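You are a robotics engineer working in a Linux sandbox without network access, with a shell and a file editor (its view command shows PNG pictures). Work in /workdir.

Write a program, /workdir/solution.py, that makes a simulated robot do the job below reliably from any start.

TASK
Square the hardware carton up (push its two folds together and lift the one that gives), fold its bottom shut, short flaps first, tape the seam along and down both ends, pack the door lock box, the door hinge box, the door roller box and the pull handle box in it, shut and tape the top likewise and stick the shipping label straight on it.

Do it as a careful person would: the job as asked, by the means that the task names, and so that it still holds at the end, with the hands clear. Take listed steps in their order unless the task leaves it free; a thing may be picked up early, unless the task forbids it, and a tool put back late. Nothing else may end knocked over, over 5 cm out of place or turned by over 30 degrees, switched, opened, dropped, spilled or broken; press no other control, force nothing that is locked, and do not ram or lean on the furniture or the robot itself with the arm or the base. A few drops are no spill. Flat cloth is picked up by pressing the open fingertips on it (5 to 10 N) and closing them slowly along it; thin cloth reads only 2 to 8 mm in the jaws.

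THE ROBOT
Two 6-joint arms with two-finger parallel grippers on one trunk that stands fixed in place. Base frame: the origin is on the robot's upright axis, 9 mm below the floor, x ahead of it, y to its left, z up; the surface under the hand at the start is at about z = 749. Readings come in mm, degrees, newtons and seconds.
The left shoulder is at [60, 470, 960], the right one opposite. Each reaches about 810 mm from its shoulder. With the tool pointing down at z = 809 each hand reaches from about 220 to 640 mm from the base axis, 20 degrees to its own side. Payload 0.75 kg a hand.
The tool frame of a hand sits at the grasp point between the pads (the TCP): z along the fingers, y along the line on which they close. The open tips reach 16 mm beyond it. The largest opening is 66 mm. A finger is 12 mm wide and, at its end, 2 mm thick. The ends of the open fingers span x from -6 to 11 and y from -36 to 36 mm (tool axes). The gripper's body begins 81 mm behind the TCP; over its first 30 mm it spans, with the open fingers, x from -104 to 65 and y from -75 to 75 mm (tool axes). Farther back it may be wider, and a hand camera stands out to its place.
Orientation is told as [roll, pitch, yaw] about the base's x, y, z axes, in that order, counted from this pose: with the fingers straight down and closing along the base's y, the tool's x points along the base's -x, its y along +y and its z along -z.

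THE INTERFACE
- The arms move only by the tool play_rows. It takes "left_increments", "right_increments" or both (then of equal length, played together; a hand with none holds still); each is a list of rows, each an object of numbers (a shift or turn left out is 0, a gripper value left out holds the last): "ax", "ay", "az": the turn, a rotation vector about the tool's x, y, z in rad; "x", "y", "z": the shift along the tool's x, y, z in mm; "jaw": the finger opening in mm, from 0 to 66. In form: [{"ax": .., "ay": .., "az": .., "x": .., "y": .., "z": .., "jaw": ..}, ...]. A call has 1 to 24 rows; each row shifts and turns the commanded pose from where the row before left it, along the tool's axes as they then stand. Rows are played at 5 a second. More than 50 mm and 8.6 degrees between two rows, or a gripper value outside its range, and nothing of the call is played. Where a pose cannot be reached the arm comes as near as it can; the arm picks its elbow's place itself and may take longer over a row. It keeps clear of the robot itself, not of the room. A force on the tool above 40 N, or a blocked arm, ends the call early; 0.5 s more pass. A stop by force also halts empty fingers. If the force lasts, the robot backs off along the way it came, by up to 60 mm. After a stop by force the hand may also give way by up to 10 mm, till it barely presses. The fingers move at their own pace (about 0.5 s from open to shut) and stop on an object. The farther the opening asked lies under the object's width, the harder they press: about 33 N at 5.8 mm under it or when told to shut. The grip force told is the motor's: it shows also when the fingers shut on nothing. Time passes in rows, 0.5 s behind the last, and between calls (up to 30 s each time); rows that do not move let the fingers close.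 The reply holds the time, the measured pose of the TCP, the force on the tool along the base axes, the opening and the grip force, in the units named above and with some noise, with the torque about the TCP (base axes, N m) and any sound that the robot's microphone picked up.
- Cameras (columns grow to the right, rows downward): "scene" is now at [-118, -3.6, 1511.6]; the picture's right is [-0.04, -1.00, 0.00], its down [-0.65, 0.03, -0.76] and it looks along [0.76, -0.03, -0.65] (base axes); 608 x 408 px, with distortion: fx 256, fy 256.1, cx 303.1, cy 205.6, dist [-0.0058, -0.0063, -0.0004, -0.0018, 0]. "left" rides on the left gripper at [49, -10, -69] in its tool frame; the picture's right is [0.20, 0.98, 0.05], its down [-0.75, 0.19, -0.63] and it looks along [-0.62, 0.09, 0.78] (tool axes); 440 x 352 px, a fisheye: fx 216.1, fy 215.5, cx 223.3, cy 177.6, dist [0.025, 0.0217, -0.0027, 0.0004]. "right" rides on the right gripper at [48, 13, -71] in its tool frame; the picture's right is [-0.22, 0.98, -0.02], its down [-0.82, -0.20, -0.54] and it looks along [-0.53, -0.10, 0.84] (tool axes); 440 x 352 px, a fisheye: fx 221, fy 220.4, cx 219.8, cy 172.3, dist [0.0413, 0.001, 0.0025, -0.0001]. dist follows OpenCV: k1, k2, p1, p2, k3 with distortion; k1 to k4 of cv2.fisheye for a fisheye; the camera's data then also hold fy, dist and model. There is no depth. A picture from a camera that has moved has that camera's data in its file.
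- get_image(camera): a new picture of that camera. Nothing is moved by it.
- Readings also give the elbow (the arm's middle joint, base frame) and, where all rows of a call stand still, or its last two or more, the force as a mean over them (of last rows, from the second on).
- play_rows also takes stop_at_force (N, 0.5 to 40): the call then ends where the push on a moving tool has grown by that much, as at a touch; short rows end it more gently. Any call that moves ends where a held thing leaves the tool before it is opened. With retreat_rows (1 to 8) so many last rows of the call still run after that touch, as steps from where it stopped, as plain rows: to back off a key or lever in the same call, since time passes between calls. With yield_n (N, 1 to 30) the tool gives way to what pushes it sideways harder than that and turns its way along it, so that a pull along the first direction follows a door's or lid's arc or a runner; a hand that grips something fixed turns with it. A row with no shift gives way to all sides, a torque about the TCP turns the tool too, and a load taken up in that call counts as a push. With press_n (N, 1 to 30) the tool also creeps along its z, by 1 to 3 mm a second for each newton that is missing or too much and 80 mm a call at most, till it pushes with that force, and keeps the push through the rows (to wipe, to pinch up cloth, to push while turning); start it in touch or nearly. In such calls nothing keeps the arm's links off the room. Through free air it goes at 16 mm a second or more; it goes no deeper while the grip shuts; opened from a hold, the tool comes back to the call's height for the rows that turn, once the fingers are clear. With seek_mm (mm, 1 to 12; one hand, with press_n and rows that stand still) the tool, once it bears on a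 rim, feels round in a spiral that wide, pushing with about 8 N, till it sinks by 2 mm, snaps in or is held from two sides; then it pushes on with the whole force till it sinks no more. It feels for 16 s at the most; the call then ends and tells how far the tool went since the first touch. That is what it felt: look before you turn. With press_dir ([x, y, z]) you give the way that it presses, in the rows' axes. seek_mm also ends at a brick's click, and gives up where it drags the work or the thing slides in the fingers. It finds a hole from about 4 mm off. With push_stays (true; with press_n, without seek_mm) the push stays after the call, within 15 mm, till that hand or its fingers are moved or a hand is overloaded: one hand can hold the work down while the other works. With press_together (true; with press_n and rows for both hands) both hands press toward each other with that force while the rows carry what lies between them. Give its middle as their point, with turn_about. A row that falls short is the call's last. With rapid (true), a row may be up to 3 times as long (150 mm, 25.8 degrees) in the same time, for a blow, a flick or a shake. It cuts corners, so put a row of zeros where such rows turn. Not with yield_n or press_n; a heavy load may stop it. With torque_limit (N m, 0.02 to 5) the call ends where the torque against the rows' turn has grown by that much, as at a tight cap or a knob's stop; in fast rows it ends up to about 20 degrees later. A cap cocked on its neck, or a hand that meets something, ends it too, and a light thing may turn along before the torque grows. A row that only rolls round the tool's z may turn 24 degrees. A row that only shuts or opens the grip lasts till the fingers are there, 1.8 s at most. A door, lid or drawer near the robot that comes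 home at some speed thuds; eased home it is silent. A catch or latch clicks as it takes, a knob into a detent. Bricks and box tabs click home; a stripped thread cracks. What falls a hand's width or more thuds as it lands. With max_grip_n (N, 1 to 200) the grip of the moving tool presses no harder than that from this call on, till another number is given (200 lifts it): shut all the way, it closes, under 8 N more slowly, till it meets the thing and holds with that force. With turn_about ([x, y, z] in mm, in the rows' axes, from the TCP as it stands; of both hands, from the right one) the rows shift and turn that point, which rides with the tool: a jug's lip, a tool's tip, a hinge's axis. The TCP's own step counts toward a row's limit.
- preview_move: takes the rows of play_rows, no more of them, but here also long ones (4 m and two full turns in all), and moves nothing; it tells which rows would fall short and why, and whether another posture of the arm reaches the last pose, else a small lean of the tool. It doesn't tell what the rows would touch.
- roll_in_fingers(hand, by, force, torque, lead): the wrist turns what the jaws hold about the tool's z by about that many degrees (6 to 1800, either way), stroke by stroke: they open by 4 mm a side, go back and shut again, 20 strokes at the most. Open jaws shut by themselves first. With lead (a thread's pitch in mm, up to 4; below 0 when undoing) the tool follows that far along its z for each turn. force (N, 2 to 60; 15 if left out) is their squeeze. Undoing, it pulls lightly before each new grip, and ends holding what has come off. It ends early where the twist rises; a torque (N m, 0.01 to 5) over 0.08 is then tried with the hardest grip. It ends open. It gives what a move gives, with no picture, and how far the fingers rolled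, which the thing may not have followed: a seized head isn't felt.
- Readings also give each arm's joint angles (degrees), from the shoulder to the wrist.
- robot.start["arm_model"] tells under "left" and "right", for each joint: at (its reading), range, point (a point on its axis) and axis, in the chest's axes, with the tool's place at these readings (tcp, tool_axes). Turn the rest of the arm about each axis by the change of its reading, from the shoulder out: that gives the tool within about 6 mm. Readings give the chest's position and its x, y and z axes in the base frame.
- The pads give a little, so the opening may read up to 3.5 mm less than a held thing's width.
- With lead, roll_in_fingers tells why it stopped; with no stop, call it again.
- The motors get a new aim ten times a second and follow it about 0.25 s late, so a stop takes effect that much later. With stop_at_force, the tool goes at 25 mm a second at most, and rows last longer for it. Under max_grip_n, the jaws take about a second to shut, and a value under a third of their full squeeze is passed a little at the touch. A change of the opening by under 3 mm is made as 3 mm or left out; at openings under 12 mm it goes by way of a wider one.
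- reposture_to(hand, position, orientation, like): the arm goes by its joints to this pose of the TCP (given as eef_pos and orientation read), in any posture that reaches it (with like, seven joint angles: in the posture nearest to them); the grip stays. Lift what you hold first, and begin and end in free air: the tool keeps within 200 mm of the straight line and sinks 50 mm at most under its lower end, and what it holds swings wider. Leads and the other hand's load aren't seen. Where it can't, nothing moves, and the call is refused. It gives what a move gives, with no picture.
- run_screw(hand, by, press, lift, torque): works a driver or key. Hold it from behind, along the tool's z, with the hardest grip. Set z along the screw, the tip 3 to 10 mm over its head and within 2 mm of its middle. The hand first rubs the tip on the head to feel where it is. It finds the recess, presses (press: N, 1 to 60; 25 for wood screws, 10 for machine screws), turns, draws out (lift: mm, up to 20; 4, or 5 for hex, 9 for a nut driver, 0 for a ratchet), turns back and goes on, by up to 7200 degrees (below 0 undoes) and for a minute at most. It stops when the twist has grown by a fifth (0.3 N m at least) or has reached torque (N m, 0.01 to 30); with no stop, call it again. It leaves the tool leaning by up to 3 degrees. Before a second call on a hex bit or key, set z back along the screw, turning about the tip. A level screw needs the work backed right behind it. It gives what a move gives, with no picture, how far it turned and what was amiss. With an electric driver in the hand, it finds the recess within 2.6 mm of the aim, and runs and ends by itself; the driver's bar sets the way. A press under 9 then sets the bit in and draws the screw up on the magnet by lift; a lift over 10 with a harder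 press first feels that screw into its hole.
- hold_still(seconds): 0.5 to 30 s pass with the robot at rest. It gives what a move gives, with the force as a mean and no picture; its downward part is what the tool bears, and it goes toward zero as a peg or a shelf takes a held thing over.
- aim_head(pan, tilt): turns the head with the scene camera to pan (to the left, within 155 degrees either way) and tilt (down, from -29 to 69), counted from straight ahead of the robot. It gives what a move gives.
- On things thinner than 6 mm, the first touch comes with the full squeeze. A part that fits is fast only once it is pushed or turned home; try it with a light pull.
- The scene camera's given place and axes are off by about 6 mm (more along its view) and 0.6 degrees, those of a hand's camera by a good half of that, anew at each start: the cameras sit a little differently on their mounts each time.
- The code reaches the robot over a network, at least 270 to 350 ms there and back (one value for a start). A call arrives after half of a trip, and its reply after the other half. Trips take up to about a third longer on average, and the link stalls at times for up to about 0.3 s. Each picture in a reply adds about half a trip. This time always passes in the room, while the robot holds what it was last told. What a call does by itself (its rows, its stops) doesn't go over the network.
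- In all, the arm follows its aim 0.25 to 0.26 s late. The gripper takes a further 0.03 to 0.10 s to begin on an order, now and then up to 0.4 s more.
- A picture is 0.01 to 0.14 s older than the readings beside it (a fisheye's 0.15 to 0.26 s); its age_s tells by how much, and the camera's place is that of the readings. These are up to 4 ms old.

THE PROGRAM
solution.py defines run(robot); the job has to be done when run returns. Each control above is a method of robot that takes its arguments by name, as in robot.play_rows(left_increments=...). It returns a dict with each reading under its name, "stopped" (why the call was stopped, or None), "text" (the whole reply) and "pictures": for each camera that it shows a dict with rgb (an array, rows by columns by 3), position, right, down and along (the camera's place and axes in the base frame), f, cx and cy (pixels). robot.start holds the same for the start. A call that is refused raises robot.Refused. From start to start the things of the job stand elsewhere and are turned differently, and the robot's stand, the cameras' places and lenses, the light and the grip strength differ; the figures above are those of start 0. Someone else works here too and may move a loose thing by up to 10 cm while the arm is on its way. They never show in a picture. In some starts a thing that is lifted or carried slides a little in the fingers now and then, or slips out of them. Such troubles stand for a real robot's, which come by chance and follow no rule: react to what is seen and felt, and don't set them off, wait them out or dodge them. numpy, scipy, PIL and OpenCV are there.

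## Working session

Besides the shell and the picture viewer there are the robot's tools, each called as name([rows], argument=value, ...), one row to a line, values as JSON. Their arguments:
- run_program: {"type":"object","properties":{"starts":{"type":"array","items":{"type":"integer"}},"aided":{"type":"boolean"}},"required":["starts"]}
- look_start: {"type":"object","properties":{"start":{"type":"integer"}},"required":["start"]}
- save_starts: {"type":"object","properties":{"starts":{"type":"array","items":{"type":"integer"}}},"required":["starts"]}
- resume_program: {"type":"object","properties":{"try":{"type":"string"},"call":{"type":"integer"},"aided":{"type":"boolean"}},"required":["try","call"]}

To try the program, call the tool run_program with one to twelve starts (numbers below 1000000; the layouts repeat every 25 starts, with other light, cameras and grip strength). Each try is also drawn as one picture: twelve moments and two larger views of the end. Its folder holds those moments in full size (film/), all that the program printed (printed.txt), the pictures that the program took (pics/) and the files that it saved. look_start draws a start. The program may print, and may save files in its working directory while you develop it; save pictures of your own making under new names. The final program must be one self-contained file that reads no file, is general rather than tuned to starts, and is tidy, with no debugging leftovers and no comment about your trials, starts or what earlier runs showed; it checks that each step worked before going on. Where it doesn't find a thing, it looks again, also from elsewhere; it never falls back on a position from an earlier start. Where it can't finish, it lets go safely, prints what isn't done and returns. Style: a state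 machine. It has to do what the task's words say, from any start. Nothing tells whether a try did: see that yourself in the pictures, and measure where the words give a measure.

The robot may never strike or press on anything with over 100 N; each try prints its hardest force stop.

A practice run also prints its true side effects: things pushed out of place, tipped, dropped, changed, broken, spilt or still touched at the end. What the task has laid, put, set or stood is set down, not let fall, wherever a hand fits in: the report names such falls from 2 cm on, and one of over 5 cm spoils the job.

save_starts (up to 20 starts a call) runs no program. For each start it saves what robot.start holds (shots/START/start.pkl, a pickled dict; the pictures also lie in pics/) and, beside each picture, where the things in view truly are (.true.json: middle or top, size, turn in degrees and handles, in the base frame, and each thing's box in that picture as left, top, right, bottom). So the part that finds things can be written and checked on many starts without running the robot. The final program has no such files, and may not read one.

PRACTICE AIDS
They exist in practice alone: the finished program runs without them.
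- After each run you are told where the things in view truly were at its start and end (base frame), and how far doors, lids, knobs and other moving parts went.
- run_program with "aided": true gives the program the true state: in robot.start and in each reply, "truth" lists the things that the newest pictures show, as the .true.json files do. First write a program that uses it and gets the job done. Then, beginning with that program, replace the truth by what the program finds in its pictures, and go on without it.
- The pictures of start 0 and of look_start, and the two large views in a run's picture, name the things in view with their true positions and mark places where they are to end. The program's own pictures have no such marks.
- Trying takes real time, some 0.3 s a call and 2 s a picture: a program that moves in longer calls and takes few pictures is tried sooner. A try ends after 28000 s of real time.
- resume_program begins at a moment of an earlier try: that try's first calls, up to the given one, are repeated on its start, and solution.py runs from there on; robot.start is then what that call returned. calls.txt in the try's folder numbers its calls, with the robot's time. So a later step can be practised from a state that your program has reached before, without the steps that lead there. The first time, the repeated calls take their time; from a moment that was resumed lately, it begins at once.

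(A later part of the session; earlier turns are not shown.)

```bash
cd /workdir && cat src/g_job.py | sed -n 520,640p; cat src/f_paths.py
```

```text
        scene.carton, scene.upright, scene.flaps = goal, True, [0] * 4
        body.move(leave, 60)
        return "spread_flaps"

    def spread_flaps(self):
        """The hand is as wide as the carton, so the long flaps are bent outward."""
        scene, carton = self.scene, self.placed_carton()
        if max(scene.flaps[1::2]) < -17:
            self.travel({RIGHT: [watching(carton.p, 85, 440, 35)]})
            return "pack"
        bend, leave = spreading(carton)
        self.travel(bend, leave)
        if not self.has_moved(scene.find_carton, carton):
            self.body.move(bend, 50)
            self.body.wait(4)
            self.body.move(leave, 60)
            scene.flaps[1::2] = -25, -25
        return "spread_flaps"

    def pack(self):
        body, scene = self.body, self.scene
        if len(self.packed) == len(STACKS):
            self.steps_done += 1
            return "fold_short_flaps"
        name = next(name for name in STACKS if name not in self.packed)
        grip = self.packing_grip(name)
        if not grip:
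            if self.take_box(self.plan_grip(name, [LEFT], (8, 16, 24, 30, 36), scene.boxes[name].height * 0.55)[0]):
                self.park_box()
        elif self.take_box(grip):
            box, (lateral, below) = scene.boxes[name], STACKS[name]
            base = scene.boxes[below].height if below else 0
            self.travel({LEFT: lowering(scene.carton, box, lateral, base, GRIP_DEPTH)}, carried=held_corners(box, GRIP_DEPTH), skip=[name])
            *path, down = lowering(scene.find_carton(body.look(SCENE, RIGHT)), box, lateral, base, GRIP_DEPTH)
            body.move({LEFT: path}, 90)
            body.arms[LEFT].load = None
            body.move({LEFT: [down.but(rows=4)]})
            self.check_box_grip()
            if body.above_aim(LEFT) > 15:
                raise Setback(f"the {name} does not go down into the carton")
            self.packed.append(name)
            self.box_grip, jaw = None, min(OPEN, body.gap(LEFT) + 9)
            scene.boxes[name] = box._replace(spot=scene.on_bench(scene.carton, STACK_X, lateral))
            body.move({LEFT: [down.but(jaw=jaw, rows=4), down.shifted(-30 * down.R[:, 2], jaw=jaw, speed=50),
                              *(aim.but(jaw=jaw) for aim in path[1::-1])]})
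        return "pack"

    # ---- the label

    def take_label(self):
        body, scene = self.body, self.scene
        place, label = label_place(self.placed_carton()), scene.label
        blocks = [block for block in scene.obstacles("carton", *self.packed) if block.distance(label.p[None]) > 5]
        grips = [LabelGrip(slant, tilt, roll) for tilt in (22, 30, 38, 46) for slant in (35, 50, 20, 65) for roll in (90, -90)]
        grip = self.label_grip = first_good(grips, lambda grip: min(
            self.margin({RIGHT: path}, blocks) for path in (grip.taking(label), grip.laying(place) + grip.leaving(place))), 8)
        self.travel({RIGHT: grip.taking(label)})
        if scene.find_label(body.look(SCENE, RIGHT)).apart(label) > 15:
            return "take_label"
        body.move({RIGHT: grip.taking(label)})
        return "aim_label"

    def aim_label(self):
        """Sees how the label sits between the fingers, and takes it over its place."""
        body, scene, grip = self.body, self.scene, self.label_grip
        for hand, aims in grip.showing(scene.carton.at(0, 0, SHUT_END + 100)).items():
            self.travel({hand: aims}, carried=grip.outline() if hand == RIGHT else ())
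        views = body.look(SCENE, *HANDS)
        if scene.shows_label(views[:1], scene.label):
            print("The label has stayed on the feeder.")
            return "take_label"
        grip = self.label_grip = scene.find_held_label(views[:2], body.pose(RIGHT), grip)
        place = label_place(scene.find_carton(views))
        self.travel({LEFT: [on_top(scene.carton, LEFT, 0, -90, up=90), *tacking(place)]})
        self.travel({RIGHT: grip.laying(place) + grip.leaving(place)}, carried=grip.outline(12))
        return "lay_label"

    def lay_label(self):
        """The far end goes down first, and the left hand tacks it before the right one lets go."""
        body, grip, place = self.body, self.label_grip, label_place(self.scene.carton)
        body.move({RIGHT: grip.laying(place)}, 30)
        body.move({LEFT: tacking(place)}, 60)
        for aim in grip.leaving(place):
            body.move({RIGHT: [aim]})
        body.move({LEFT: tacking(place)[1::-1]}, 60)
        return "smooth_label"

    def smooth_label(self):
        body, scene = self.body, self.scene

        def find(views):
            return scene.find_stuck_label(views, label_place(scene.find_carton(views)))

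        paths = smoothing(scene.carton, self.locate(find, scene.carton.p, pitch=55))
        self.travel(paths)
        body.move(paths, 50)
        body.move({hand: [body.aim(hand).but(rows=3), body.aim(hand).shifted(60 * UP)] for hand in HANDS}, 60)
        askew = abs(wrap(self.locate(find, scene.carton.p, pitch=55).yaw - scene.carton.yaw, 180))
        print(f"The label is {askew:.1f} degrees off the seam's line.")
        self.steps_done += askew < 6
        return "finish"

    def finish(self):
        if self.box_grip:
            self.park_box()
        self.put_gun_back()
        self.rest(*HANDS)


def run(robot):
    Job(robot).run()


# ------------------------------------------------------------------------------------------------------- paths

SIDES = {LEFT: 1, RIGHT: -1}
EDGE, TAIL = (LENGTH + CARD) / 2, 50    # the ends of the seam, and the length of the tape on each end wall


def watching(point, heading, distance=340, pitch=40):
    """The aim from which a hand's camera sees a point just below the fingers."""
    R = pointing(heading, pitch + 15)
    return Aim(point - distance * pointing(heading, pitch)[:, 2] - R @ (49, 0, -70), R, OPEN)


def sliding(flat, goal, pitch):
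    """Both hands press on the flat carton and take it along."""
    turn, paths = wrap(goal.yaw - flat.yaw), {}
    for hand, side in SIDES.items():
        R = pointing(-55 * side, pitch)
        points = [flat.p + (goal.p - flat.p) * t + 90 * level(90 * side + turn * (t - 0.5)) + 7 * UP for t in (0, 0.5, 1)]
        pull = 1.8 * unit(points[2] - points[0]) - 7 * UP
        paths[hand] = [tip_at(points[0] + 50 * UP, R), tip_at(points[0] + 8 * UP, R),
                       tip_at(points[0], R, force=-7 * UP, rows=3), tip_at(points[0], R, force=pull),
                       *(tip_at(point, R, force=pull, speed=60) for point in points[1:]),
                       tip_at(points[2], R, force=-7 * UP, rows=2), tip_at(points[2] + 50 * UP, R, rows=3)]
    return paths


def squaring(flat, angle):
    """The left hand holds the lower layer at its edge; the right pushes the other fold toward it and lifts it.

    Returns the paths that take hold, that bend the creases to `angle`, and that let go.
    """
    front = Spot(flat.at(-WIDTH / 2, 0, 0), flat.yaw)

    def holding(y, z, force=0, **more):
        return tip_at(front.at(25, y, z), pointing(flat.yaw + 90, 45, 90), 0, -force * UP, **more)

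    def lifting(a, radius=143, z=1.5, push=4, **more):
        R = pointing(np.interp(a, (70, 140), (flat.yaw + 180, 86)), np.interp(a, (25, 110), (65, 30)), 90)
        return pad_at(front.at(105 + radius * cos(a), 0, z + radius * sin(a)), R, UP, OPEN,
                      -push * max(0, cos(a)) * flat.x, **more)

    take = {LEFT: [holding(-145, 50), holding(-145, 6), holding(-114, 6, speed=40), holding(-114, 3, 12, rows=4)],
            RIGHT: [lifting(0, 175, 60, 0), lifting(0, 175, 8, 0), None, lifting(0, 172, 1, 0), lifting(0, 147, 1, speed=30)]}
    bend = {RIGHT: [lifting(a, speed=90) for a in (5, 10, 20, *range(30, int(angle), 15), angle)]}
    leave = {RIGHT: [lifting(a, radius, push=0) for a, radius in ((120, 148), (105, 155), (90, 165), (75, 200), (60, 260))],
             LEFT: [None] * 4 + [holding(-150, 35)]}
    return take, bend, leave


def standing_up(tube, skew, goal, slant, swing):
    """The left hand pinches the upper bottom flap of the lying tube and stands it on its top flaps."""
    upper_wall = WIDTH / 2 * vec(-sin(skew), 0, cos(skew))
    grip = np.array([[-cos(slant), 0, sin(slant)], [sin(slant), 0, cos(slant)], [0, 1, 0]])

    def holding(t, back=0, jaw=0, lift=0, **more):
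        R = about_z(tube.yaw + wrap(goal.yaw - tube.yaw) * t + swing * sin(180 * t)) @ about_x(-90 * t)
        p = tube.p + (goal.p - tube.p) * t
        p[2] = tube.p[2] + (upper_wall[2] + CARD / 2) * cos(90 * t) + OPEN_END * sin(90 * t) + lift
        return Aim(p + R @ (upper_wall + (-0.3 * slant, -107, 0) - back * grip[:, 2]), R @ grip, jaw, **more)

    take = [holding(0, 70, 40), holding(0, 0, 40, speed=60), holding(0, rows=4)]
    carry = [*(holding(t, lift=45 - 25 * t, speed=90) for t in np.linspace(0, 1, 8)), holding(1, speed=30)]
    return take, carry, [holding(1, 0, 40, rows=3), holding(1, 60, 40, 30)]


def pinching_long_flaps(carton, skew, jaw=0, up=0, shear=0, **more):
    """Each hand has the upright long flap on its side between its fingers."""
    across = level(carton.yaw + 90 + skew)
    return {hand: tip_at(carton.at(-50 * side, 0, OPEN_END - 30 + up) + side * WIDTH / 2 * across,
                         pointing(carton.yaw + 90 - 90 * side, 80), jaw, -side * shear * carton.x, **more)
            for hand, side in SIDES.items()}


def truing(carton, skew, goal):
    """Sheared past square, the creases spring back to it. The carton is moved to the goal on the way."""
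    past = float(np.clip(-0.8 * skew, -14, 14))
    return together([pinching_long_flaps(carton, skew, 50, 60), pinching_long_flaps(carton, skew, 50, speed=60),
                     pinching_long_flaps(carton, skew, rows=4), pinching_long_flaps(goal, past, 0, 4, past / 10, rows=8, speed=40),
                     pinching_long_flaps(goal, past, 0, 4, past / 10, rows=10), pinching_long_flaps(goal, 0, rows=5),
                     pinching_long_flaps(goal, 0, 50, rows=4), pinching_long_flaps(goal, 0, 50, 60)])


def on_short_flap(carton, hand, angle, force=0, out=0, up=0):
    """The inner fingertip lies on the outside of the short flap on that hand's side, which is folded by `angle`."""
    side = SIDES[hand]
    inward = side * carton.x * cos(angle) - UP * sin(angle)
    radius, aside, steepest, leans = (38, 18, 88, (48, 22, 12, 8)) if hand == RIGHT else (46, 2, 62, (0, 0, 0, 0))
    point = carton.at(-side * (LENGTH / 2 + out - radius * sin(angle)), aside, SHORT_HINGE + radius * cos(angle) + up) - 3 * inward
    R = pointing(carton.yaw + 90 - 90 * side, np.interp(angle, (0, 110), (44, steepest)), 90)
    R = from_rotvec(np.interp(angle, (0, 60, 90, 130), leans) * carton.x) @ R
    jaw = np.interp(angle, (10, 60, 105, 135, 150), (0, OPEN, OPEN, 34, 22)) * (hand == RIGHT)
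    return pad_at(point, R, -side * carton.x, jaw, force * (inward if angle < 90 else -UP))


def shutting_short_flap(carton, hand):
    """The paths that fold a short flap and that ease off, while the other hand backs the wall opposite.

    The left hand stays on its flap. The right one pinches its flap toward the wall, so that it stays down by itself.
    """
    other = OTHER[hand]
    on_flap = functools.partial(on_short_flap, carton, hand)
    above, beside, backing = (on_short_flap(carton, other, 0, 0, out, up) for out, up in ((26, 20), (14, -48), (0, -48)))
    fold = [on_flap(0), *(on_flap(angle, 4 + angle / 40) for angle in range(15, 106, 15))]
    if hand == LEFT:
        fold, ease = [*fold[:-1], on_flap(100, 7)], [on_flap(95, 2)]
    else:
        fold += [on_flap(120, 6).but(jaw=OPEN), on_flap(135, 5).but(jaw=50), on_flap(148, 4).but(rows=3)]
        ease = [on_flap(135, 2), on_flap(115, 1), on_flap(90), on_flap(90, up=20), on_flap(0, out=-30, up=60)]
    inward = SIDES[other] * carton.x
    return ({hand: [on_flap(0, 0, 26, 20), on_flap(0, 0, 14), *fold],
             other: [above, beside.but(speed=100), *(backing.but(force=max(0, -aim.force @ inward) * inward) for aim in fold)]},
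            {hand: ease, other: [None, None, beside, above] if hand == RIGHT else [beside, above]})


def facing(carton, hand):
    """The carton's frame as a hand meets it: y leads from the long wall on that hand's side to the other."""
    return carton.turned(180 * (hand == LEFT))


def over_long_flap(carton, hand, angle, force=0, up=0, beyond=16, push=(0, 0)):
    """The shut fingers lie across the edge of the long flap on that hand's side, their tips `beyond` it."""
    own = facing(carton, hand)
    edge = own.at(25, FLAP * sin(angle) - WIDTH / 2, SHUT_END + 1 + FLAP * cos(angle) + up)
    heading, pitch = own.yaw + np.interp(angle, (45, 90), (115, 108)), np.interp(angle, (0, 50), (12, 22))
    return tip_at(edge + beyond * pointing(heading, pitch - 20)[:, 2], pointing(heading, pitch, -90 * SIDES[hand]), 0,
                  push[0] * own.x + push[1] * own.y - force * UP)


def shutting_long_flap(carton, hand, angle=0):
    """The path that folds a long flap half way, from the angle at which it stands, and the one that shuts it."""
    begin = [over_long_flap(carton, hand, 0, up=25, beyond=-25), over_long_flap(carton, hand, 0, up=12).but(speed=100),
             *(over_long_flap(carton, hand, fold, 7, push=(0, 1)) for fold in (3, 15, 30, 45))]
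    if angle > 25:
        begin = [over_long_flap(carton, hand, 30, up=30), over_long_flap(carton, hand, 35, up=8), begin[-1]]
    return begin, [over_long_flap(carton, hand, fold, force) for fold, force in ((60, 6), (75, 6), (90, 12))]


def on_top(carton, hand, x, y, force=0, up=0, push=0, **more):
    """The shut fingers lie flat on the carton, from that hand's side, and push it along the seam."""
    own = facing(carton, hand)
    return tip_at(own.at(x, y, SHUT_END + 1 + up), pointing(own.yaw + 110, 24, -90 * SIDES[hand]), 0,
                  push * own.x - force * UP, **more)


class GunHold(namedtuple("GunHold", "p R")):
    """The pose of the gun in the tool frame."""

    def aim(self, roller, R, force=(0, 0, 0), **more):
        """The handle gives between the pads, so the hand turns further by as much."""
        tool = R @ self.R.T
        give = from_rotvec(GUN_GIVE * (R[:, 1] @ force) * R[:, 2])
        return Aim(roller - tool @ self.p, give @ tool, 0, np.r_[force, np.cross(tool @ self.p / 1000, force)], **more)

    def slipped(self, along, across, turn):
        """The hold after the handle has slid and turned between the pads."""
        R = self.R @ about_y(turn)
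        return GunHold(self.p + self.R @ (GUN_GRIP + (along, 0, across)) - R @ GUN_GRIP, R)

    def outline(self):
        return self.p + GUN_HEAD @ self.R.T


SWIVEL, GUN_GIVE = 40, 0.9      # degrees; degrees per newton across the roller
GUN_HOLD = GunHold(TIP * UP - about_z(180) @ about_y(SWIVEL - 180) @ GUN_GRIP, about_z(180) @ about_y(SWIVEL - 180))


def raising_gun(gun, steepness):
    """The handle is raised about the nose. It swivels between the pads, which then hold it over a greater length."""
    nose = vec(0, 0, -GUN_THICKNESS / 2)
    return [tip_at(gun.world(nose + about_y(steepness * t) @ (GUN_GRIP - nose) + ROLLER_RADIUS * sin(steepness * t) * UP),
                   pointing(gun.yaw, 90 + (steepness - SWIVEL) * t, 180)) for t in np.linspace(0, 1, 5)]


def rolling(carton, hold, x, drop, face, slope, force=0, away=0, lift=0, **more):
    """The roller bears on the seam's line at x, `drop` below the top: on the first wall (-90), the top or the last (90).

    The handle leads, `slope` off the upright.
    """
    way = facing(carton, LEFT)
    normal = way.x * sin(face) + UP * cos(face)
    R = np.c_[-way.x * sin(slope) - UP * cos(slope), -way.x * cos(slope) + UP * sin(slope), way.y]
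    return hold.aim(way.at(x, 0, SHUT_END - drop) + (ROLLER_RADIUS + away) * normal, R,
                    lift * UP - force * normal, **more)


def taping(carton, hold):
    """The paths up the first wall and onto the top, along the top and down the last wall, and that cut the tape."""
    roll = functools.partial(rolling, carton, hold)
    first = [roll(-EDGE, -50, -90, 20, away=25), roll(-EDGE, TAIL, -90, 8, away=20, speed=80), roll(-EDGE, TAIL, -90, 6),
             roll(-EDGE, TAIL - 9, -90, 6, 3, rows=4), roll(-EDGE, 8, -90, 8, 3, lift=2),
             roll(-EDGE, -12, -90, 12, 1, lift=3), roll(6 - EDGE, -3, 0, 15, lift=2, rows=3),
             roll(16 - EDGE, 0, 0, 15, rows=2), roll(22 - EDGE, 0, 0, 15, 5, rows=2), roll(-55, 0, 0, 20, 7)]
    rest = [roll(EDGE - 14, 0, 0, 43, 4), roll(EDGE, 0, 45, 47, 2, rows=3),
            roll(EDGE, 10, 90, 51, 2.5, rows=3), roll(EDGE, TAIL - 6, 90, 54, 2.5)]
    cut = [roll(EDGE, TAIL, 90, 36, 2), roll(EDGE, TAIL, 90, 28, away=30), roll(EDGE, -30, 90, 0, away=40),
           roll(EDGE, -90, 90, -10, away=20)]
    return first, rest, cut


def clasping(carton, force=0, out=0, roll=0, pitch=13, **more):
    """The fingertips of both hands bear on the long walls of the carton, which is turned over by `roll`."""
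    turn, aims = from_rotvec(roll * carton.y), {}
    for hand, twist, jaw in ((LEFT, 0, OPEN), (RIGHT, -90, 0)):
        own = facing(carton, hand)
        aims[hand] = tip_at(own.at(0, -(WIDTH + CARD) / 2 - out, 0) - 20 * turn @ UP,
                            turn @ pointing(own.yaw + 90, pitch * cos(roll), twist), jaw, force * own.y, **more)
    return aims


def shifting(carton, goal):
    """Both hands clasp the carton and slide it to the goal."""
    clasp = functools.partial(clasping, roll=180, pitch=20)
    return together([clasp(carton, out=50), clasp(carton, out=12), clasp(carton, speed=30), clasp(carton, 5, rows=4),
                     clasp(goal, 5, speed=40), clasp(goal, 5, rows=3), clasp(goal, rows=3), clasp(goal, out=50)])


def turning_over(carton, goal):
    """The paths that clasp the carton, that turn it over and set it down at the goal, and that let go."""
    high = goal.raised(185 - SHUT_END)
    take = [clasping(carton, out=50), clasping(carton, out=12), clasping(carton, speed=30), clasping(carton, 4, rows=4)]
    turn = [clasping(carton.raised(30), 4), *(clasping(high, 4, roll=roll) for roll in range(0, 181, 20)),
            clasping(goal.raised(20), 4, roll=180), clasping(goal, 3, 0, 180, 20, speed=25)]
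    return together(take), together(turn), together([clasping(goal, 0, 0, 180, 22, rows=4), clasping(goal, 0, 35, 180, 32)])


def at_long_flaps(carton, face, angle, force=0, away=0, up=0, **more):
    """Both long flaps are folded by `angle`. Shut fingers push on their outer face (1), or open ones hook the inner (-1)."""
    aims = {}
    for hand, side in SIDES.items():
        own = facing(carton, hand)
        push, along = face * (own.y * cos(angle) - UP * sin(angle)), own.y * sin(angle) + UP * cos(angle)
        pitch, jaw = (40, 0) if face > 0 else (72 + 0.8 * angle, 56)
        R = pointing(own.yaw + 90, pitch, -90 * side) @ about_y(20 * (hand == RIGHT))
        point = own.at(0, -WIDTH / 2, LONG_HINGE + up) + FLAP * along + 18 * (-along if face > 0 else R[:, 2])
        aims[hand] = pad_at(point - (3 + away) * push, R, push, jaw, force * push, **more)
    return aims


def spreading(carton):
    """The paths that bend both long flaps outward, and that let go."""
    bend = [at_long_flaps(carton, -1, 0, away=22, up=60), at_long_flaps(carton, -1, 0, away=18, speed=80),
            *(at_long_flaps(carton, -1, -angle, min(5, angle / 5)) for angle in range(0, 51, 10))]
    leave = [at_long_flaps(carton, -1, -30), at_long_flaps(carton, -1, -18), at_long_flaps(carton, -1, -18, up=50)]
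    return together(bend), together(leave)


def raising_long_flap(carton, hand):
    steps = [at_long_flaps(carton, 1, -35, away=25, up=40), at_long_flaps(carton, 1, -35, away=15, up=10),
             *(at_long_flaps(carton, 1, angle, force) for angle, force in ((-25, 0), (-10, 3), (9, 4))),
             at_long_flaps(carton, 1, 9, 4, rows=10), at_long_flaps(carton, 1, -5), at_long_flaps(carton, 1, -5, away=25, up=20)]
    return [step[hand] for step in steps]


def gripping(box, R, depth, jaw, back=0, **more):
    """The fingertips are `depth` below the top of the box, either side of it."""
    return tip_at(box.spot.at(0, 0, box.height - depth) - back * R[:, 2], R, jaw, **more)


def lowering(carton, box, lateral, base, depth):
    """Takes a box down into the carton. The hand leans toward the middle to clear the flaps."""
    lean = math.copysign(6 if base else 14, lateral)
    tilt = from_rotvec(lean * carton.x)
    inner = math.copysign(box.width / 2, lateral)
    tips = (carton.at(STACK_X, lateral - inner, 2 * CARD - SHUT_END + base) + tilt @ (inner * carton.y + (box.height - depth) * UP))
    down = tip_at(tips, tilt @ pointing(carton.yaw, 90))
    return [tip_at(carton.at(STACK_X, 0, OPEN_END + 45), from_rotvec(-12 * carton.x) @ pointing(carton.yaw, 90)),
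            tip_at(carton.at(STACK_X, lateral / 2, 85), from_rotvec(lean / 2 * carton.x) @ pointing(carton.yaw, 90)),
            down.shifted(45 * UP), down.shifted(10 * UP, speed=50), down]


def held_corners(box, depth):
    return [vec(x * box.length, y * box.width, TIP + box.height - depth) for x in (-0.5, 0.5) for y in (-0.5, 0.5)]


def together(steps):
    """Turns a list of steps, each with aims for some hands, into a path for each hand."""
    return {hand: [step.get(hand) for step in steps] for hand in HANDS if any(hand in step for step in steps)}


def joined(stages):
    """The paths of the first stage's hands through all the stages."""
    return {hand: [aim for stage in stages for aim in stage.get(hand, []) if aim] for hand in stages[0]}


def all_work(place):
    """The paths of the work on the carton where it stands at this place, each with the points that the hand carries."""
    upright, upended, box = place.raised(SHUT_END), place.raised(OPEN_END), Block(place, *BOXES["door lock box"][1])
    work = [truing(upended, 0, upended), joined(turning_over(upended, upright)), joined(spreading(upright)),
            {hand: raising_long_flap(upright, hand) for hand in HANDS},
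            *({LEFT: lowering(upright, box, lateral, 0, 0)} for lateral, _ in STACKS.values())]
    for carton in (upright, upended):
        work += [joined(shutting_short_flap(carton, hand)) for hand in HANDS]
        work += [{hand: sum(shutting_long_flap(carton, hand), []) for hand in HANDS}]
    return [*((paths, ()) for paths in work),
            *(({RIGHT: sum(taping(carton, GUN_HOLD), [])}, GUN_HOLD.outline()) for carton in (upright, upended))]


class LabelGrip(namedtuple("LabelGrip", "slant tilt roll depth aside", defaults=(12, 0))):
    """One finger is over the label's near end and one under it. They point `slant` off its length, and `tilt` down."""

    def at(self, label, angle=0, jaw=0, back=0, up=0, **more):
        """The label stands at `angle` on its far end."""
        free, heading = LABEL_LENGTH - self.depth, label.yaw + self.slant
        point = label.at(LABEL_LENGTH / 2 - free * cos(angle), self.aside, free * sin(angle) + up) - back * level(heading)
        return tip_at(point, from_rotvec(self.tilt * label.y) @ pointing(heading, 0, self.roll), jaw, **more)

    def outline(self, droop=0):
        """The label's corners in the tool frame."""
        corners = (LABEL_SHAPE + (LABEL_LENGTH / 2 - self.depth, -self.aside, 0)) @ about_y(droop).T
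        return TIP * UP + corners @ pointing(self.slant, 0, self.roll)

    def showing(self, point):
        """The label hangs about a point, with its face toward the left hand's camera."""
        hanging = self._replace(tilt=65).at(Spot(point, 75))
        return {RIGHT: [hanging.but(p=point - hanging.R @ self.outline().mean(0))], LEFT: [watching(point, -85, 230, 35)]}

    def taking(self, label):
        return [self.at(label, 0, 26, 40, 50), self.at(label, 0, 26, 32), self.at(label, 0, 26, speed=40),
                self.at(label, 0, 26, rows=2), self.at(label, rows=4), self.at(label, 15, speed=40),
                self.at(label, 30, speed=40), self.at(label, 30, up=60)]

    def laying(self, place):
        return [self.at(place, 35, up=50), *(self.at(place, angle, speed=35) for angle in (35, 18, 4))]

    def leaving(self, place):
        return [self.at(place, 4, 12, up=6, rows=4), self.at(place, 4, 12, 32, 6, speed=20), self.at(place, 4, 12, 40, 50)]


def label_place(carton):
    return Spot(carton.at(0, -30, SHUT_END + 1), carton.yaw)


def tacking(place):
    """A fingertip comes down on the label's far end."""
    return [tip_at(place.at(35, 0, up), pointing(place.yaw - 50, 45, -90), 0, -force * UP, rows=rows)
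            for up, force, rows in ((40, 0, 1), (10, 0, 1), (0, 6, 4))]


def smoothing(carton, label):
    """The left hand holds the carton while the right wipes over the whole label, from where it is tacked."""
    def wiping(x, y, force=5, up=0):
        return on_top(carton, RIGHT, *carton.local(label.at(x, y, 0))[:2], force, up)

    strokes = [wiping(x * (-1) ** i, y) for i, y in enumerate((0, -15, -30, 15, 30)) for x in (50, -50)]
    return {LEFT: [on_top(carton, LEFT, 0, -50, up=50), on_top(carton, LEFT, 0, -50, 10, rows=4)],
            RIGHT: [wiping(35, 0, 0, 50), wiping(35, 0, 0, 10), wiping(35, 0), *strokes]}
```

```bash
cd /workdir && cat src/e_body.py src/b_arm.py; cat src/z_harness.py
```

```text
# ------------------------------------------------------------------------------------------------------ motion

class Body:
    """The robot's arms and cameras, in true coordinates."""

    def __init__(self, robot):
        self.robot = robot
        self.readings = dict(robot.start)
        self.arms = {hand: Arm(hand) for hand in HANDS}
        self.mounts = {camera: np.zeros(6) for camera in (*HANDS, SCENE)}
        for hand in HANDS:
            self.restart(hand)

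    def call(self, control, **arguments):
        try:
            reply = getattr(self.robot, control)(**arguments)
        except self.robot.Refused as refusal:
            raise Setback(f"{control} was refused: {refusal}") from refusal
        self.readings.update(reply)
        return reply

    def joints(self, hand):
        arm = self.arms[hand]
        coarse = np.delete(self.readings[f"{hand}_joint angles"], 2) * arm.signs
        R = Rotation.from_euler("xyz", self.readings[f"{hand}_orientation"], degrees=True).as_matrix() @ TOOL_DOWN
        fine = arm.nearest(arm.inverse(vec(*self.readings[f"{hand}_eef_pos"]), R), coarse)
        return coarse if fine is None else fine

    def restart(self, hand):
        """After a stop the robot commands the pose that it measures."""
        self.arms[hand].start_at(self.joints(hand))

    def anchor(self, hand):
        """Rows are relative. In free air, this makes the robot's command equal to the one reckoned here."""
        arm = self.arms[hand]
        orientation = Rotation.from_matrix(arm.sent[1] @ TOOL_DOWN).as_euler("xyz", degrees=True)
        self.call("reposture_to", hand=hand, position=arm.sent[0].tolist(), orientation=orientation.tolist(),
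                  like=np.insert(arm.q * arm.signs, 2, 0).tolist())

    def pose(self, hand):
        return self.arms[hand].pose(self.joints(hand))

    def aim(self, hand):
        return self.arms[hand].pose(self.arms[hand].q)

    def tip(self, hand):
        pose = self.pose(hand)
        return pose.p + TIP * pose.R[:, 2]

    def above_aim(self, hand):
        return self.pose(hand).p[2] - self.aim(hand).p[2]

    def gap(self, hand):
        return self.readings[f"{hand}_finger_gap"]

    def wait(self, seconds):
        self.call("hold_still", seconds=seconds)

    def look(self, *cameras):
        views = []
        for camera in cameras:
            picture = self.call("get_image", camera=camera)["pictures"][camera]
            views.append(View(camera, picture, {hand: (arm, self.joints(hand), self.gap(hand)) for hand, arm in self.arms.items()}))
            views[-1].place(self.mounts[camera])
        return views

    def play(self, tracks, **options):
        """Plays one list of (joints, wrench, opening) a hand, a row each."""
        count = max(map(len, tracks.values()))
        tracks = {hand: track + track[-1:] * (count - len(track)) for hand, track in tracks.items()}
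        for first in range(0, count, 24):
            rows = {f"{hand}_increments": [self.arms[hand].row_to(*step) for step in track[first:first + 24]]
                    for hand, track in tracks.items()}
            reply = self.call("play_rows", **rows, **options)
            stopped = reply["stopped"] or " ".join(line for line in reply["text"].splitlines() if "out of reach" in line)
            if stopped:
                for hand in tracks:
                    self.restart(hand)
                raise Setback(stopped)

    def move(self, paths, speed=120, **options):
        """Takes each hand through its aims along straight lines, in step with the other. None waits a step."""
        tracks = {hand: [(self.arms[hand].q, self.arms[hand].wrench, None)] for hand in paths}
        for aims in itertools.zip_longest(*paths.values()):
            legs = {hand: aim for hand, aim in zip(paths, aims) if aim}
            count = max(self.arms[hand].rows_needed(tracks[hand][-1][0], aim, speed) for hand, aim in legs.items())
            for hand, track in tracks.items():
                if hand not in legs:
                    track += track[-1:] * count
                    continue
                (q, wrench, _), aim = track[-1], legs[hand]
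                goal = np.zeros(6) if aim.force is None else np.r_[aim.force, 0, 0, 0][:6]
                track += zip(self.arms[hand].line(q, aim, count), np.linspace(wrench, goal, count + 1)[1:], [aim.jaw] * count)
        self.play({hand: track[1:] for hand, track in tracks.items()}, **options)

    def between(self, hand, postures):
        """Postures a row apart that lead, joint by joint, from the present one through these."""
        arm, way = self.arms[hand], []
        for a, b in zip([arm.q, *postures], postures):
            poses = [arm.forward(q) for q in np.linspace(a, b, 7)]
            pace = max(max(norm(u[0] - v[0]) / 40, norm(to_rotvec(u[1].T @ v[1])) / 7.6) for u, v in zip(poses, poses[1:]))
            way += list(np.linspace(a, b, math.ceil(max(6 * pace, abs(b - a).max() / 12, 0.5)) + 1)[1:])
        return way

    def swing(self, ways, jaws):
        """Takes the arms through these postures. Where a wrist is straight, rows fail, so there the arm goes by its joints."""
        while ways:
            legs = {hand: list(itertools.takewhile(self.arms[hand].bent_alike, way)) for hand, way in ways.items()}
            self.play({hand: [(q, np.zeros(6), jaws[hand]) for q in leg or [self.arms[hand].q]] for hand, leg in legs.items()})
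            ways = {hand: way[len(legs[hand]):] for hand, way in ways.items() if len(way) > len(legs[hand])}
            for hand, way in ways.items():
                while len(way) > 1 and abs(way[0][4]) <= STRAIGHT:
                    way.pop(0)
                self.arms[hand].start_at(way.pop(0))
                self.anchor(hand)
            ways = {hand: way for hand, way in ways.items() if way}

    def route(self, hand, aims, blocks, carried):
        """A clear way to the first aim, ending in the posture that suits the aims after it."""
        arm, other = self.arms[hand], self.arms[OTHER[hand]]
        goal = max(arm.postures(aims[0]), default=None, key=lambda q: min(arm.ease(aims, q), 9) - abs(q - arm.q).max() / 45)
        if goal is None or arm.ease(aims, goal) < -12:
            raise Setback(f"the {hand} hand cannot work at {np.round(aims[0].p)}")
        other_hand = hand_points(other.pose(other.q), other.jaw)

        def room(q):
            pose = arm.pose(q)
            points = np.vstack([hand_points(pose, max(arm.jaw, aims[0].jaw or 0)), *(pose.p + pose.R @ c for c in carried)])
            return min(clearance(points, blocks), cdist(points, other_hand).min() - 20)

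        def raised(q, lift, back):
            pose = arm.pose(q)
            return arm.nearest(arm.postures(pose.shifted(lift * UP - back * level(q[0]))), q)

        needed = min(20, room(arm.q) - 3, room(goal) - 3)
        best_room, best_way = -math.inf, None
        for lift, back in ((0, 0), (50, 10), (100, 30), (60, 100), (170, 60), (150, 150), (250, 120)):
            stops = [raised(q, lift + max(0, arm.pose(r).p[2] - arm.pose(q).p[2]) / 2, back) if lift else None
                     for q, r in ((arm.q, goal), (goal, arm.q))]
            way = self.between(hand, [np.clip(q, JOINT_LOW, JOINT_HIGH) for q in stops if q is not None] + [goal])
            least = min(map(room, way))
            if least > best_room:
                best_room, best_way = least, way
            if least >= needed:
                break
        if best_room < min(0, needed - 10):
            raise Setback(f"the {hand} hand has no clear way to {np.round(aims[0].p)}")
        return best_way

    def travel(self, paths, blocks, carried=()):
        """Takes each hand through free air to the beginning of its path. `carried` are points in the tool frame."""
        paths = {hand: [aim for aim in aims if aim] for hand, aims in paths.items()}
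        self.swing({hand: self.route(hand, aims, blocks, carried) for hand, aims in paths.items()},
                   {hand: aims[0].jaw for hand, aims in paths.items()})


# -------------------------------------------------------------------------------------------------------- arms

ELBOW = vec(59.55, 0, 300)
FOREARM, WRIST_TO_TCP, TIP = 300.0, 199.75, 16.0
JOINT_LOW = vec(-175, -104, 24, -175, -105, -175)
JOINT_HIGH = vec(175, 70, 170, 175, 126, 175)
STIFFNESS = np.radians([43, 265, 227, 78, 37, 10.4])    # N m per degree
SAG = vec(0, 0.1, 0.11, 0.45, 0.22, 0)                  # degrees per N m of the arm's own weight
LAG = vec(0.24, 0.58, 0.5, 0.18, 0.15, 0.32)            # degrees by which friction holds a joint back
STRAIGHT = 9                                            # degrees within which the wrist counts as straight
OPEN = 66


class Setback(Exception):
    """A step did not go as planned."""


def hand_points(pose, jaw=OPEN):
    """Points on the outside of the fingers, the gripper's rail, its cameras and the wrist."""
    fingers = [(x * wide, y * (jaw / 2 + thick), z) for x in (-1, 1) for y in (-1, 1)
               for wide, thick, z in ((6, 2, 16), (14, 15, -20), (24, 29, -55))]
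    rail = itertools.product((-20, 20), (-75, -38, 0, 38, 75), (-81, -103))
    housing = itertools.product((-104, -65), (-22, 22), (-102, -140))
    rest = [(65, -22, -80), (65, 22, -80), (30, 0, -140), (30, 0, -200), (-30, 0, -200), (0, 35, -200), (0, -35, -200)]
    return pose[0] + np.array([*fingers, *rail, *housing, *rest]) @ pose[1].T


def swept(aims, carried=()):
    """Points that the hand passes through, with those that it carries (given in the tool frame)."""
    return np.vstack([np.r_[hand_points(aim, aim.jaw), aim.p + np.reshape(carried, (-1, 3)) @ aim.R.T] for aim in aims])


def tip_at(point, R, jaw=0, force=None, **more):
    """The aim that puts the middle of the fingertips at a point."""
    return Aim(point - TIP * R[:, 2], R, jaw, force, **more)


def pad_at(point, R, facing, jaw, force=None, **more):
    """The aim that puts the tip of the pad which looks along `facing` at a point."""
    return tip_at(point + np.sign(R[:, 1] @ facing) * jaw / 2 * R[:, 1], R, jaw, force, **more)


class Arm:
    """One arm: its kinematics, the errors of its joint readings, and what it was last told."""

    def __init__(self, name):
        self.name = name
        self.side = 1 if name == LEFT else -1
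        self.shoulder = vec(60, 470 * self.side, 960)
        self.signs = vec(-self.side, 1, 1, -self.side, 1, -self.side)
        self.offsets, self.shift = np.zeros(6), np.zeros(3)
        self.load = None                # weight of the held thing and its centre in the tool frame
        self.jaw = OPEN
        self.q = self.sent = self.wrench = self.trend = None

    def start_at(self, q):
        self.q, self.sent, self.wrench, self.trend = q, self.forward(q), np.zeros(6), np.zeros(6)

    def bent_alike(self, q):
        return q[4] * np.sign(self.q[4]) > STRAIGHT

    def links(self, q):
        waist = about_z(q[0])
        upper = waist @ about_y(q[1])
        fore = upper @ about_y(q[2])
        rolled = fore @ about_z(q[3])
        bent = rolled @ about_y(q[4])
        elbow = self.shoulder + upper @ ELBOW
        return waist, upper, fore, rolled, bent, bent @ about_z(q[5]), elbow, elbow + FOREARM * fore[:, 2]

    def forward(self, q):
        *_, tool, _, wrist = self.links(q)
        return wrist + WRIST_TO_TCP * tool[:, 2], tool

    def inverse(self, p, R):
        wrist = p - WRIST_TO_TCP * R[:, 2] - self.shoulder
        upper, crook = norm(ELBOW), atan2(ELBOW[0], ELBOW[2])
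        cos_bend = (wrist @ wrist - upper ** 2 - FOREARM ** 2) / (2 * upper * FOREARM)
        if abs(cos_bend) > 0.998:
            return []
        bend = math.degrees(math.acos(cos_bend))
        lean = atan2(norm(wrist[:2]), wrist[2]) - atan2(FOREARM * sin(bend), upper + FOREARM * cos_bend)
        arm = vec(heading_of(wrist), lean - crook, bend + crook)
        M = (about_z(arm[0]) @ about_y(lean + bend)).T @ R
        roll, pitch, twist = heading_of(M[:, 2]), atan2(norm(M[:2, 2]), M[2, 2]), atan2(M[2, 1], -M[2, 0])
        return [wrap(vec(*arm, roll, pitch, twist)), wrap(vec(*arm, roll + 180, -pitch, twist + 180))]

    @staticmethod
    def nearest(postures, near):
        return min((near + wrap(q - near) for q in postures), key=lambda q: abs(q - near).sum(), default=None)

    def set_offsets(self, offsets):
        """The readings are trimmed so that the joints' errors leave the tool in place at the arm's home pose."""
        home = self.shoulder + (340, 0, -60)
        self.offsets = offsets
        self.shift = home - self.forward(self.inverse(home, TOOL_DOWN)[0] + offsets)[0]

    def pose(self, q):
        """Where the tool truly is at these joint readings."""
        p, R = self.forward(q + self.offsets)
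        return Aim(p + self.shift, R)

    def spheres(self, q, jaw):
        """Centres and radii of spheres that cover the arm and its hand."""
        pose, (*_, elbow, wrist) = self.pose(q), self.links(q + self.offsets)
        hand = [(0, side * (jaw / 2 + out), z, radius) for side in (-1, 1) for out, z, radius in
                ((1, 12, 8), (3, 3, 10), (6, -9, 13), (9, -23, 17), (14, -40, 23), (17, -62, 28))]
        hand += [(0, y, -92, 26) for y in (-60, -30, 30, 60)] + [(x, 0, -120, 36) for x in (-85, -45, 0)]
        hand = np.array(hand + [(55, 0, -92, 24), (0, 0, -160, 42)])
        links = np.r_[np.linspace(self.shoulder, elbow, 10), np.linspace(elbow, wrist, 10)]
        return np.r_[pose.p + hand[:, :3] @ pose.R.T, links], np.r_[hand[:, 3], [50] * len(links)]

    def postures(self, pose):
        return [q - self.offsets for q in self.inverse(pose[0] - self.shift, pose[1])]

    def ease(self, aims, q):
        """The least distance, in degrees, from joint limits and from a straight wrist along a path begun at q."""
        least = math.inf
        for a, b in zip([aims[0], *aims], aims):
            count = 1 + int(max(norm(a.p - b.p) / 50, norm(a.R - b.R) / 0.3))
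            for i in range(count):
                q = self.nearest(self.postures(b if i + 1 == count else blend(a, b, (i + 1) / count)), q)
                if q is None:
                    return -99.0
                least = min(least, (q - JOINT_LOW).min(), (JOINT_HIGH - q).min(), abs(q[4]) - 6)
        return least

    def best_ease(self, aims):
        return max((self.ease(aims, q) for q in self.postures(aims[0])), default=-99.0)

    def line(self, q, aim, count):
        """So many postures that take the tool straight from q to the aim."""
        start, way = self.pose(q), [q]
        for i in range(count):
            way.append(self.nearest(self.postures(blend(start, aim, (i + 1) / count)), way[-1]))
            if way[-1] is None or abs(way[-1]).max() > 195:
                raise Setback(f"the {self.name} hand cannot reach {np.round(aim.p)}")
        return way[1:]

    def rows_needed(self, q, aim, speed):
        start = self.pose(q)
        return math.ceil(max(aim.rows, 5 * norm(aim.p - start.p) / (aim.speed or speed), norm(to_rotvec(start.R.T @ aim.R)) / 7.2,
                             4 * abs(np.diff([q, *self.line(q, aim, 4)], axis=0)).max() / 12) - 0.01)

    def statics(self, q):
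        """The tool's Jacobian (per m and radian), and the torques of the arm's own weight."""
        waist, upper, fore, rolled, bent, tool, elbow, wrist = self.links(q)
        axes = np.array([UP, waist[:, 1], waist[:, 1], fore[:, 2], rolled[:, 1], tool[:, 2]])
        pivots = np.array([self.shoulder, self.shoulder, elbow, wrist, wrist, wrist])
        masses = ((0.799, self.shoulder + upper @ (20.7, 0, 226.5)), (0.793, elbow + fore @ (0, 0, 105.7)),
                  (0.322, elbow + rolled @ (0, 6.8, 251.3)), (0.415, wrist + bent @ (-10.6, 0, 46.7)),
                  (0.846, wrist + tool @ (-18.2, 0, 110)))
        torques = np.zeros(6)
        for joints, (mass, centre) in enumerate(masses, 2):
            lever = (centre - pivots[:joints]) / 1000
            torques[:joints] += 9.81 * mass * (axes[:joints, 1] * lever[:, 0] - axes[:joints, 0] * lever[:, 1])
        return np.r_[np.cross(axes, (wrist + WRIST_TO_TCP * tool[:, 2] - pivots) / 1000).T, axes.T], torques

    def row_to(self, q, wrench, jaw):
        """The next row. It aims beyond q by as much as the soft joints give to weight, friction and the wrench."""
        self.trend = np.clip(self.trend + (q - self.q) * 4, -1, 1)
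        self.q, self.wrench = q, wrench
        if self.load:
            weight, centre = self.load
            wrench = wrench + weight * np.r_[UP, np.cross(self.pose(q).R @ centre / 1000, UP)]
        jacobian, torques = self.statics(q + self.offsets)
        p, R = self.forward(q - SAG * torques + LAG * self.trend + jacobian.T @ wrench / STIFFNESS)
        sent_p, sent_R = self.sent
        shift, turn = sent_R.T @ (p - sent_p), to_rotvec(sent_R.T @ R)
        shift, turn = shift / max(1, norm(shift) / 49.5), turn / max(1, norm(turn) / 8.5)
        self.sent = sent_p + sent_R @ shift, sent_R @ from_rotvec(turn)
        row = dict(zip(("x", "y", "z", "ax", "ay", "az"), np.r_[shift, np.radians(turn)].tolist()))
        if jaw is not None:
            self.jaw = row["jaw"] = float(jaw)
        return row



# ===================================================================== practice harness (not in the final program)
import pickle, time, traceback, builtins
np.set_printoptions(precision=1, suppress=True, linewidth=200)
LOG = open('log.txt', 'w'); DEV = dict(n=0, truth={}, seen=[], shots=[], states={})
def log(*a): builtins.print('\n', *a, file=LOG, flush=True, end='')
def add(*a): builtins.print(' ', *a, file=LOG, flush=True, end='')
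def print(*a): log('>>', *a)
def I(v): return ','.join(str(int(round(x))) for x in np.ravel(v))
def note(reply):
    if 'truth' in reply:
        DEV['seen'] = []
        for t in reply['truth']:
            k = t['name'].replace('hardware carton ', ''); DEV['truth'][k] = t; DEV['seen'].append(k)
def true_carton():
    T = {k: DEV['truth'][k] for k in DEV['seen']}; a = DEV.get('wall', 90)
    for k in ('left wall', 'right wall'): a = T[k]['now'] if k in T else a
    if 'back wall' in T: a = 180 - T['back wall']['now']
    DEV['wall'] = a; s = vec(cos(a), 0, sin(a)) * 76.8; o = -s; A = []; B = []
    mid = {'front': o, 'back': s, 'left': vec(-106.8, 0, 0), 'right': vec(106.8, 0, 0)}
    for k, t in T.items():
        w = k.split()
        if k == 'hardware carton': A += [o]; B += [t['centre']]
        elif w[-1] == 'wall': A += [mid[w[0]]]; B += [t['centre']]
        elif w[-1] == 'flap': A += [mid[w[0]] + vec(0, (1 if w[1] == 'top' else -1) * (47 if w[0] in ('left', 'right') else 50.5), 0)]; B += [t['pivot']]
    A = np.array(A); B = np.array(B, float)
    if len(A) < 3 or np.linalg.svd(A - A.mean(0))[1][1] < 40:
        t = T.get('hardware carton')
        if not t or 'inside' not in T: return None
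        X = level(t['yaw']); N = level(t['yaw'] + 90); N = N * np.sign(N @ (vec(*T['inside']['top']) - t['centre'])) * sin(t['tilt']) + UP * cos(t['tilt'])
        R = np.c_[X, np.cross(N, X), N]
        return vec(*t['centre']) - R @ o, R, a
    R = Rotation.align_vectors(B - B.mean(0), A - A.mean(0))[0].as_matrix()
    return B.mean(0) - R @ A.mean(0), R, a
def clog():
    t = true_carton()
    if t is None: return
    DEV['carton'] = t; fl = ''
    c, R, a = t; o = f"C {I(c)} y{atan2(R[1, 0], R[0, 0]):.0f} w{a:.0f}" + ("" if abs(R[2]).max() > .9995 else f" up{I(R[2] * 57)}")
    for k, t in sorted(DEV['truth'].items(), key=lambda kv: kv[0].split()[::-1]):
        if k.endswith('flap') and k in DEV['seen'] and abs(t['now'] - DEV.get(k, 0)) > 2.5: DEV[k] = t['now']; fl += f" {''.join(w[0] for w in k.split()[:2])}={t['now'] + .01:.0f}"
    now = np.r_[c, 100 * R.ravel(), 1.5 * a]
    if abs(now - DEV.get('last', 0)).max() > 3: add(o); DEV['last'] = now
    if fl: add(fl)
def true_gun(body):
    t = DEV['truth']['red tape gun']; c = vec(*t['centre']); v = vec(*t['handles'][0]) - c
    R = Rotation.align_vectors([v, -body.pose(RIGHT).R[:, 1]], [vec(-93.3, -17.3, 0), vec(0, 1, 0)], weights=[np.inf, 1])[0].as_matrix()
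    return c - R @ GUN_MIDDLE, R
def glog(body):
    r, G = true_gun(body); t = body.pose(RIGHT); H = t.R.T @ G; c = DEV['job'].scene.carton
    add(f"G{I(t.R.T @ (r - t.p))} a{atan2(H[0, 0], H[2, 0]):.0f}" + (f" R{I(Spot(DEV['carton'][0], c.yaw).local(r))}" if c and norm(r - c.p) < 300 else f" z{r[2]:.0f}"))
_call, _look, _step = Body.call, Body.look, Job.step
def call(self, control, **kw):
    DEV['n'] += 1; old = dict(DEV['truth']); reply = _call(self, control, **kw); note(reply)
    if control == 'play_rows':
        o = f"#{DEV['n']}"
        for h in HANDS:
            if h + '_increments' in kw:
                e = self.pose(h).p - self.aim(h).p; dq = abs(self.joints(h) - self.arms[h].q).max(); f = vec(*reply[h + '_ft_force'])
                o += f" |{h[0]} {I(self.tip(h))}" + (f" e{I(e)}" if norm(e) > 3 else '') + (f" dq{dq:.0f}" if dq > 8 else '') + (f" f{I(f)}" if norm(f) > 12 else '') + (f" g{self.gap(h):.1f}" if abs(self.gap(h) - self.arms[h].jaw) > 1.5 else '')
        log(o)
    if reply.get('stopped'): add('STOP', reply['stopped'][:110])
    for l in reply['text'].split('\n'):
        if l and control != 'get_image' and not any(k in l[:25] for k in ('eef_pos', 'orientation', 'ft_', 'mean force', 'finger_gap', 'grip_force', 'joint angles', 'elbow', 'joints allow', 'chest ', 'head pan', 'time_s', 'stops so far', 'stopped in')): add('<<' + l[:150] + '>>')
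    if control != 'get_image' or kw['camera'] == SCENE: clog()
    for k in DEV['seen']:
        t = DEV['truth'][k]
        if k == 'red tape gun' and 15 < self.gap(RIGHT) < 24 and control == 'play_rows': glog(self)
        elif (k.endswith('box') or k in ('label feeder', 'red tape gun', 'shipping label')) and k in old and norm(vec(*t['centre']) - old[k]['centre']) > 3: add(f"[{k.split()[-2]} {I(t['centre'])} y{t['yaw']:.0f} t{t['tilt']:.0f}]")
    return reply
def look(self, *cams):
    views = _look(self, *cams); add('(' + ''.join(c[0] for c in cams) + f"{len(DEV['shots'])})")
    for v in views: DEV['shots'].append((v, dict(n=DEV['n'], state=DEV.get('state'), truth=dict(DEV['truth']), seen=list(DEV['seen']), carton=true_carton(), hands={h: (self.joints(h), self.gap(h)) for h in HANDS})))
    return views
def plain(o):
    if isinstance(o, tuple) and hasattr(o, '_fields'): return ('@nt', type(o).__name__, [plain(v) for v in o])
    if isinstance(o, (list, tuple, set)): return type(o)(plain(v) for v in o)
    if isinstance(o, dict): return {k: plain(v) for k, v in o.items() if k not in ('robot', 'readings')}
    if type(o).__name__ in globals() and hasattr(o, '__dict__') and not isinstance(o, Rotation): return ('@ob', type(o).__name__, plain(o.__dict__))
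    return o
def unplain(o):
    if isinstance(o, tuple) and o and isinstance(o[0], str) and o[0] == '@nt': return globals()[o[1]](*unplain(o[2]))
    if isinstance(o, tuple) and o and isinstance(o[0], str) and o[0] == '@ob': x = object.__new__(globals()[o[1]]); x.__dict__.update(unplain(o[2])); return x
    if isinstance(o, (list, tuple, set)): return type(o)(unplain(v) for v in o)
    if isinstance(o, dict): return {k: Counter(v) if k in ('visits', 'setbacks') else unplain(v) for k, v in o.items()}
    return o
class Enough(BaseException): pass
def step(self):
    DEV['state'] = self.state; DEV['states'][DEV['n']] = pickle.dumps((plain(self.__dict__), DEV['truth']))
    log(f"== {self.state} @{DEV['n']} t={self.body.readings['time_s']:.0f}")
    DEV['count'] = DEV.get('count', 0) + 1
    if self.state in UNTIL and DEV['count'] > 1: raise Enough
    _step(self)
Body.call, Body.look, Job.step = call, look, step
def watch_find(kind):
    f = getattr(Scene, 'find_' + kind)
    def g(self, *a, **k):
        r = f(self, *a, **k); T = DEV['truth']; t = None; more = ''
            s = r.spot if kind == 'box' else r
            if kind in ('carton', 'flat', 'tube'):
                c, R, w = DEV['carton']; t = Spot(c, heading_of(R[:, 0])); more = '' if kind == 'flat' else f" s{self.skew:.0f}" + (f" {I(self.flaps)}" if kind == 'carton' else '')
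            elif kind == 'gun': t = Spot(Spot(vec(*T['red tape gun']['centre']), T['red tape gun']['yaw']).world(-GUN_MIDDLE), T['red tape gun']['yaw'])
            elif kind == 'held_label': add(f"{{held {I(r)} agr{self.agreement:.2f}}}")
            elif kind == 'hold': add(f"{{hold {I(r.p)} a{atan2(r.R[0, 0], r.R[2, 0]):.0f}}}")
            else:
                x = T[a[0] if kind == 'box' else 'shipping label']; t = Spot(vec(*x['centre']), x['yaw'] + 90 * (kind != 'box'))

            if t: add(f"{{{kind} {I((s.p - t.p)[:2])} {wrap(s.yaw - t.yaw, 180):.0f}°{more}}}")
        return r
    setattr(Scene, 'find_' + kind, g)
for _k in ('carton', 'flat', 'tube', 'gun', 'hold', 'box', 'label', 'held_label', 'stuck_label'): watch_find(_k)
_cover = Scene.tape_cover
def cover(self, v): r = _cover(self, v); add(f"{{tape {I(100 * np.array(r))}}}"); return r
Scene.tape_cover = cover
def run(robot):
    note(robot.start); job = DEV['job'] = Job(robot)
    if RESUME:
        DEV['n'] = RESUME[0]; d, tr = pickle.loads(RESUME[1]); job.__dict__.update(unplain(d)); DEV['truth'] = {**tr, **DEV['truth']}
        job.body.robot, job.body.readings = robot, dict(robot.start); job.state = STATE or job.state; job.scene.__dict__ = {**Scene().__dict__, **job.scene.__dict__}
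    try: (extra if 'extra' in globals() else Job.run)(job)
    except Enough: pass
    except Exception: log(' / '.join(l.strip()[-110:] for l in traceback.format_exc().split('\n') if 'File' in l or l[:1].strip())[-200:][::1].replace('File "solution.py", line ', ''))
    finally:
        log(f"== end t={job.body.readings['time_s']:.0f} cpu={time.process_time():.0f}")
        for v, d in DEV['shots']: v.place(job.body.mounts[v.camera])
        pickle.dump([({k: plain(x) for k, x in v.__dict__.items() if k in ('camera', 'stance', 'arm', 'q', 'rgb', 'focal', 'centre', 'lens', 'fisheye', 'p', 'R', 'mount')}, d) for v, d in DEV['shots']], open('shots.pkl', 'wb'))
        DEV['states'][-1] = pickle.dumps((plain(job.__dict__), DEV['truth'])); pickle.dump(DEV['states'], open('states.pkl', 'wb'))
        if AWAY: robot.aim_head(pan=150, tilt=-20)
```

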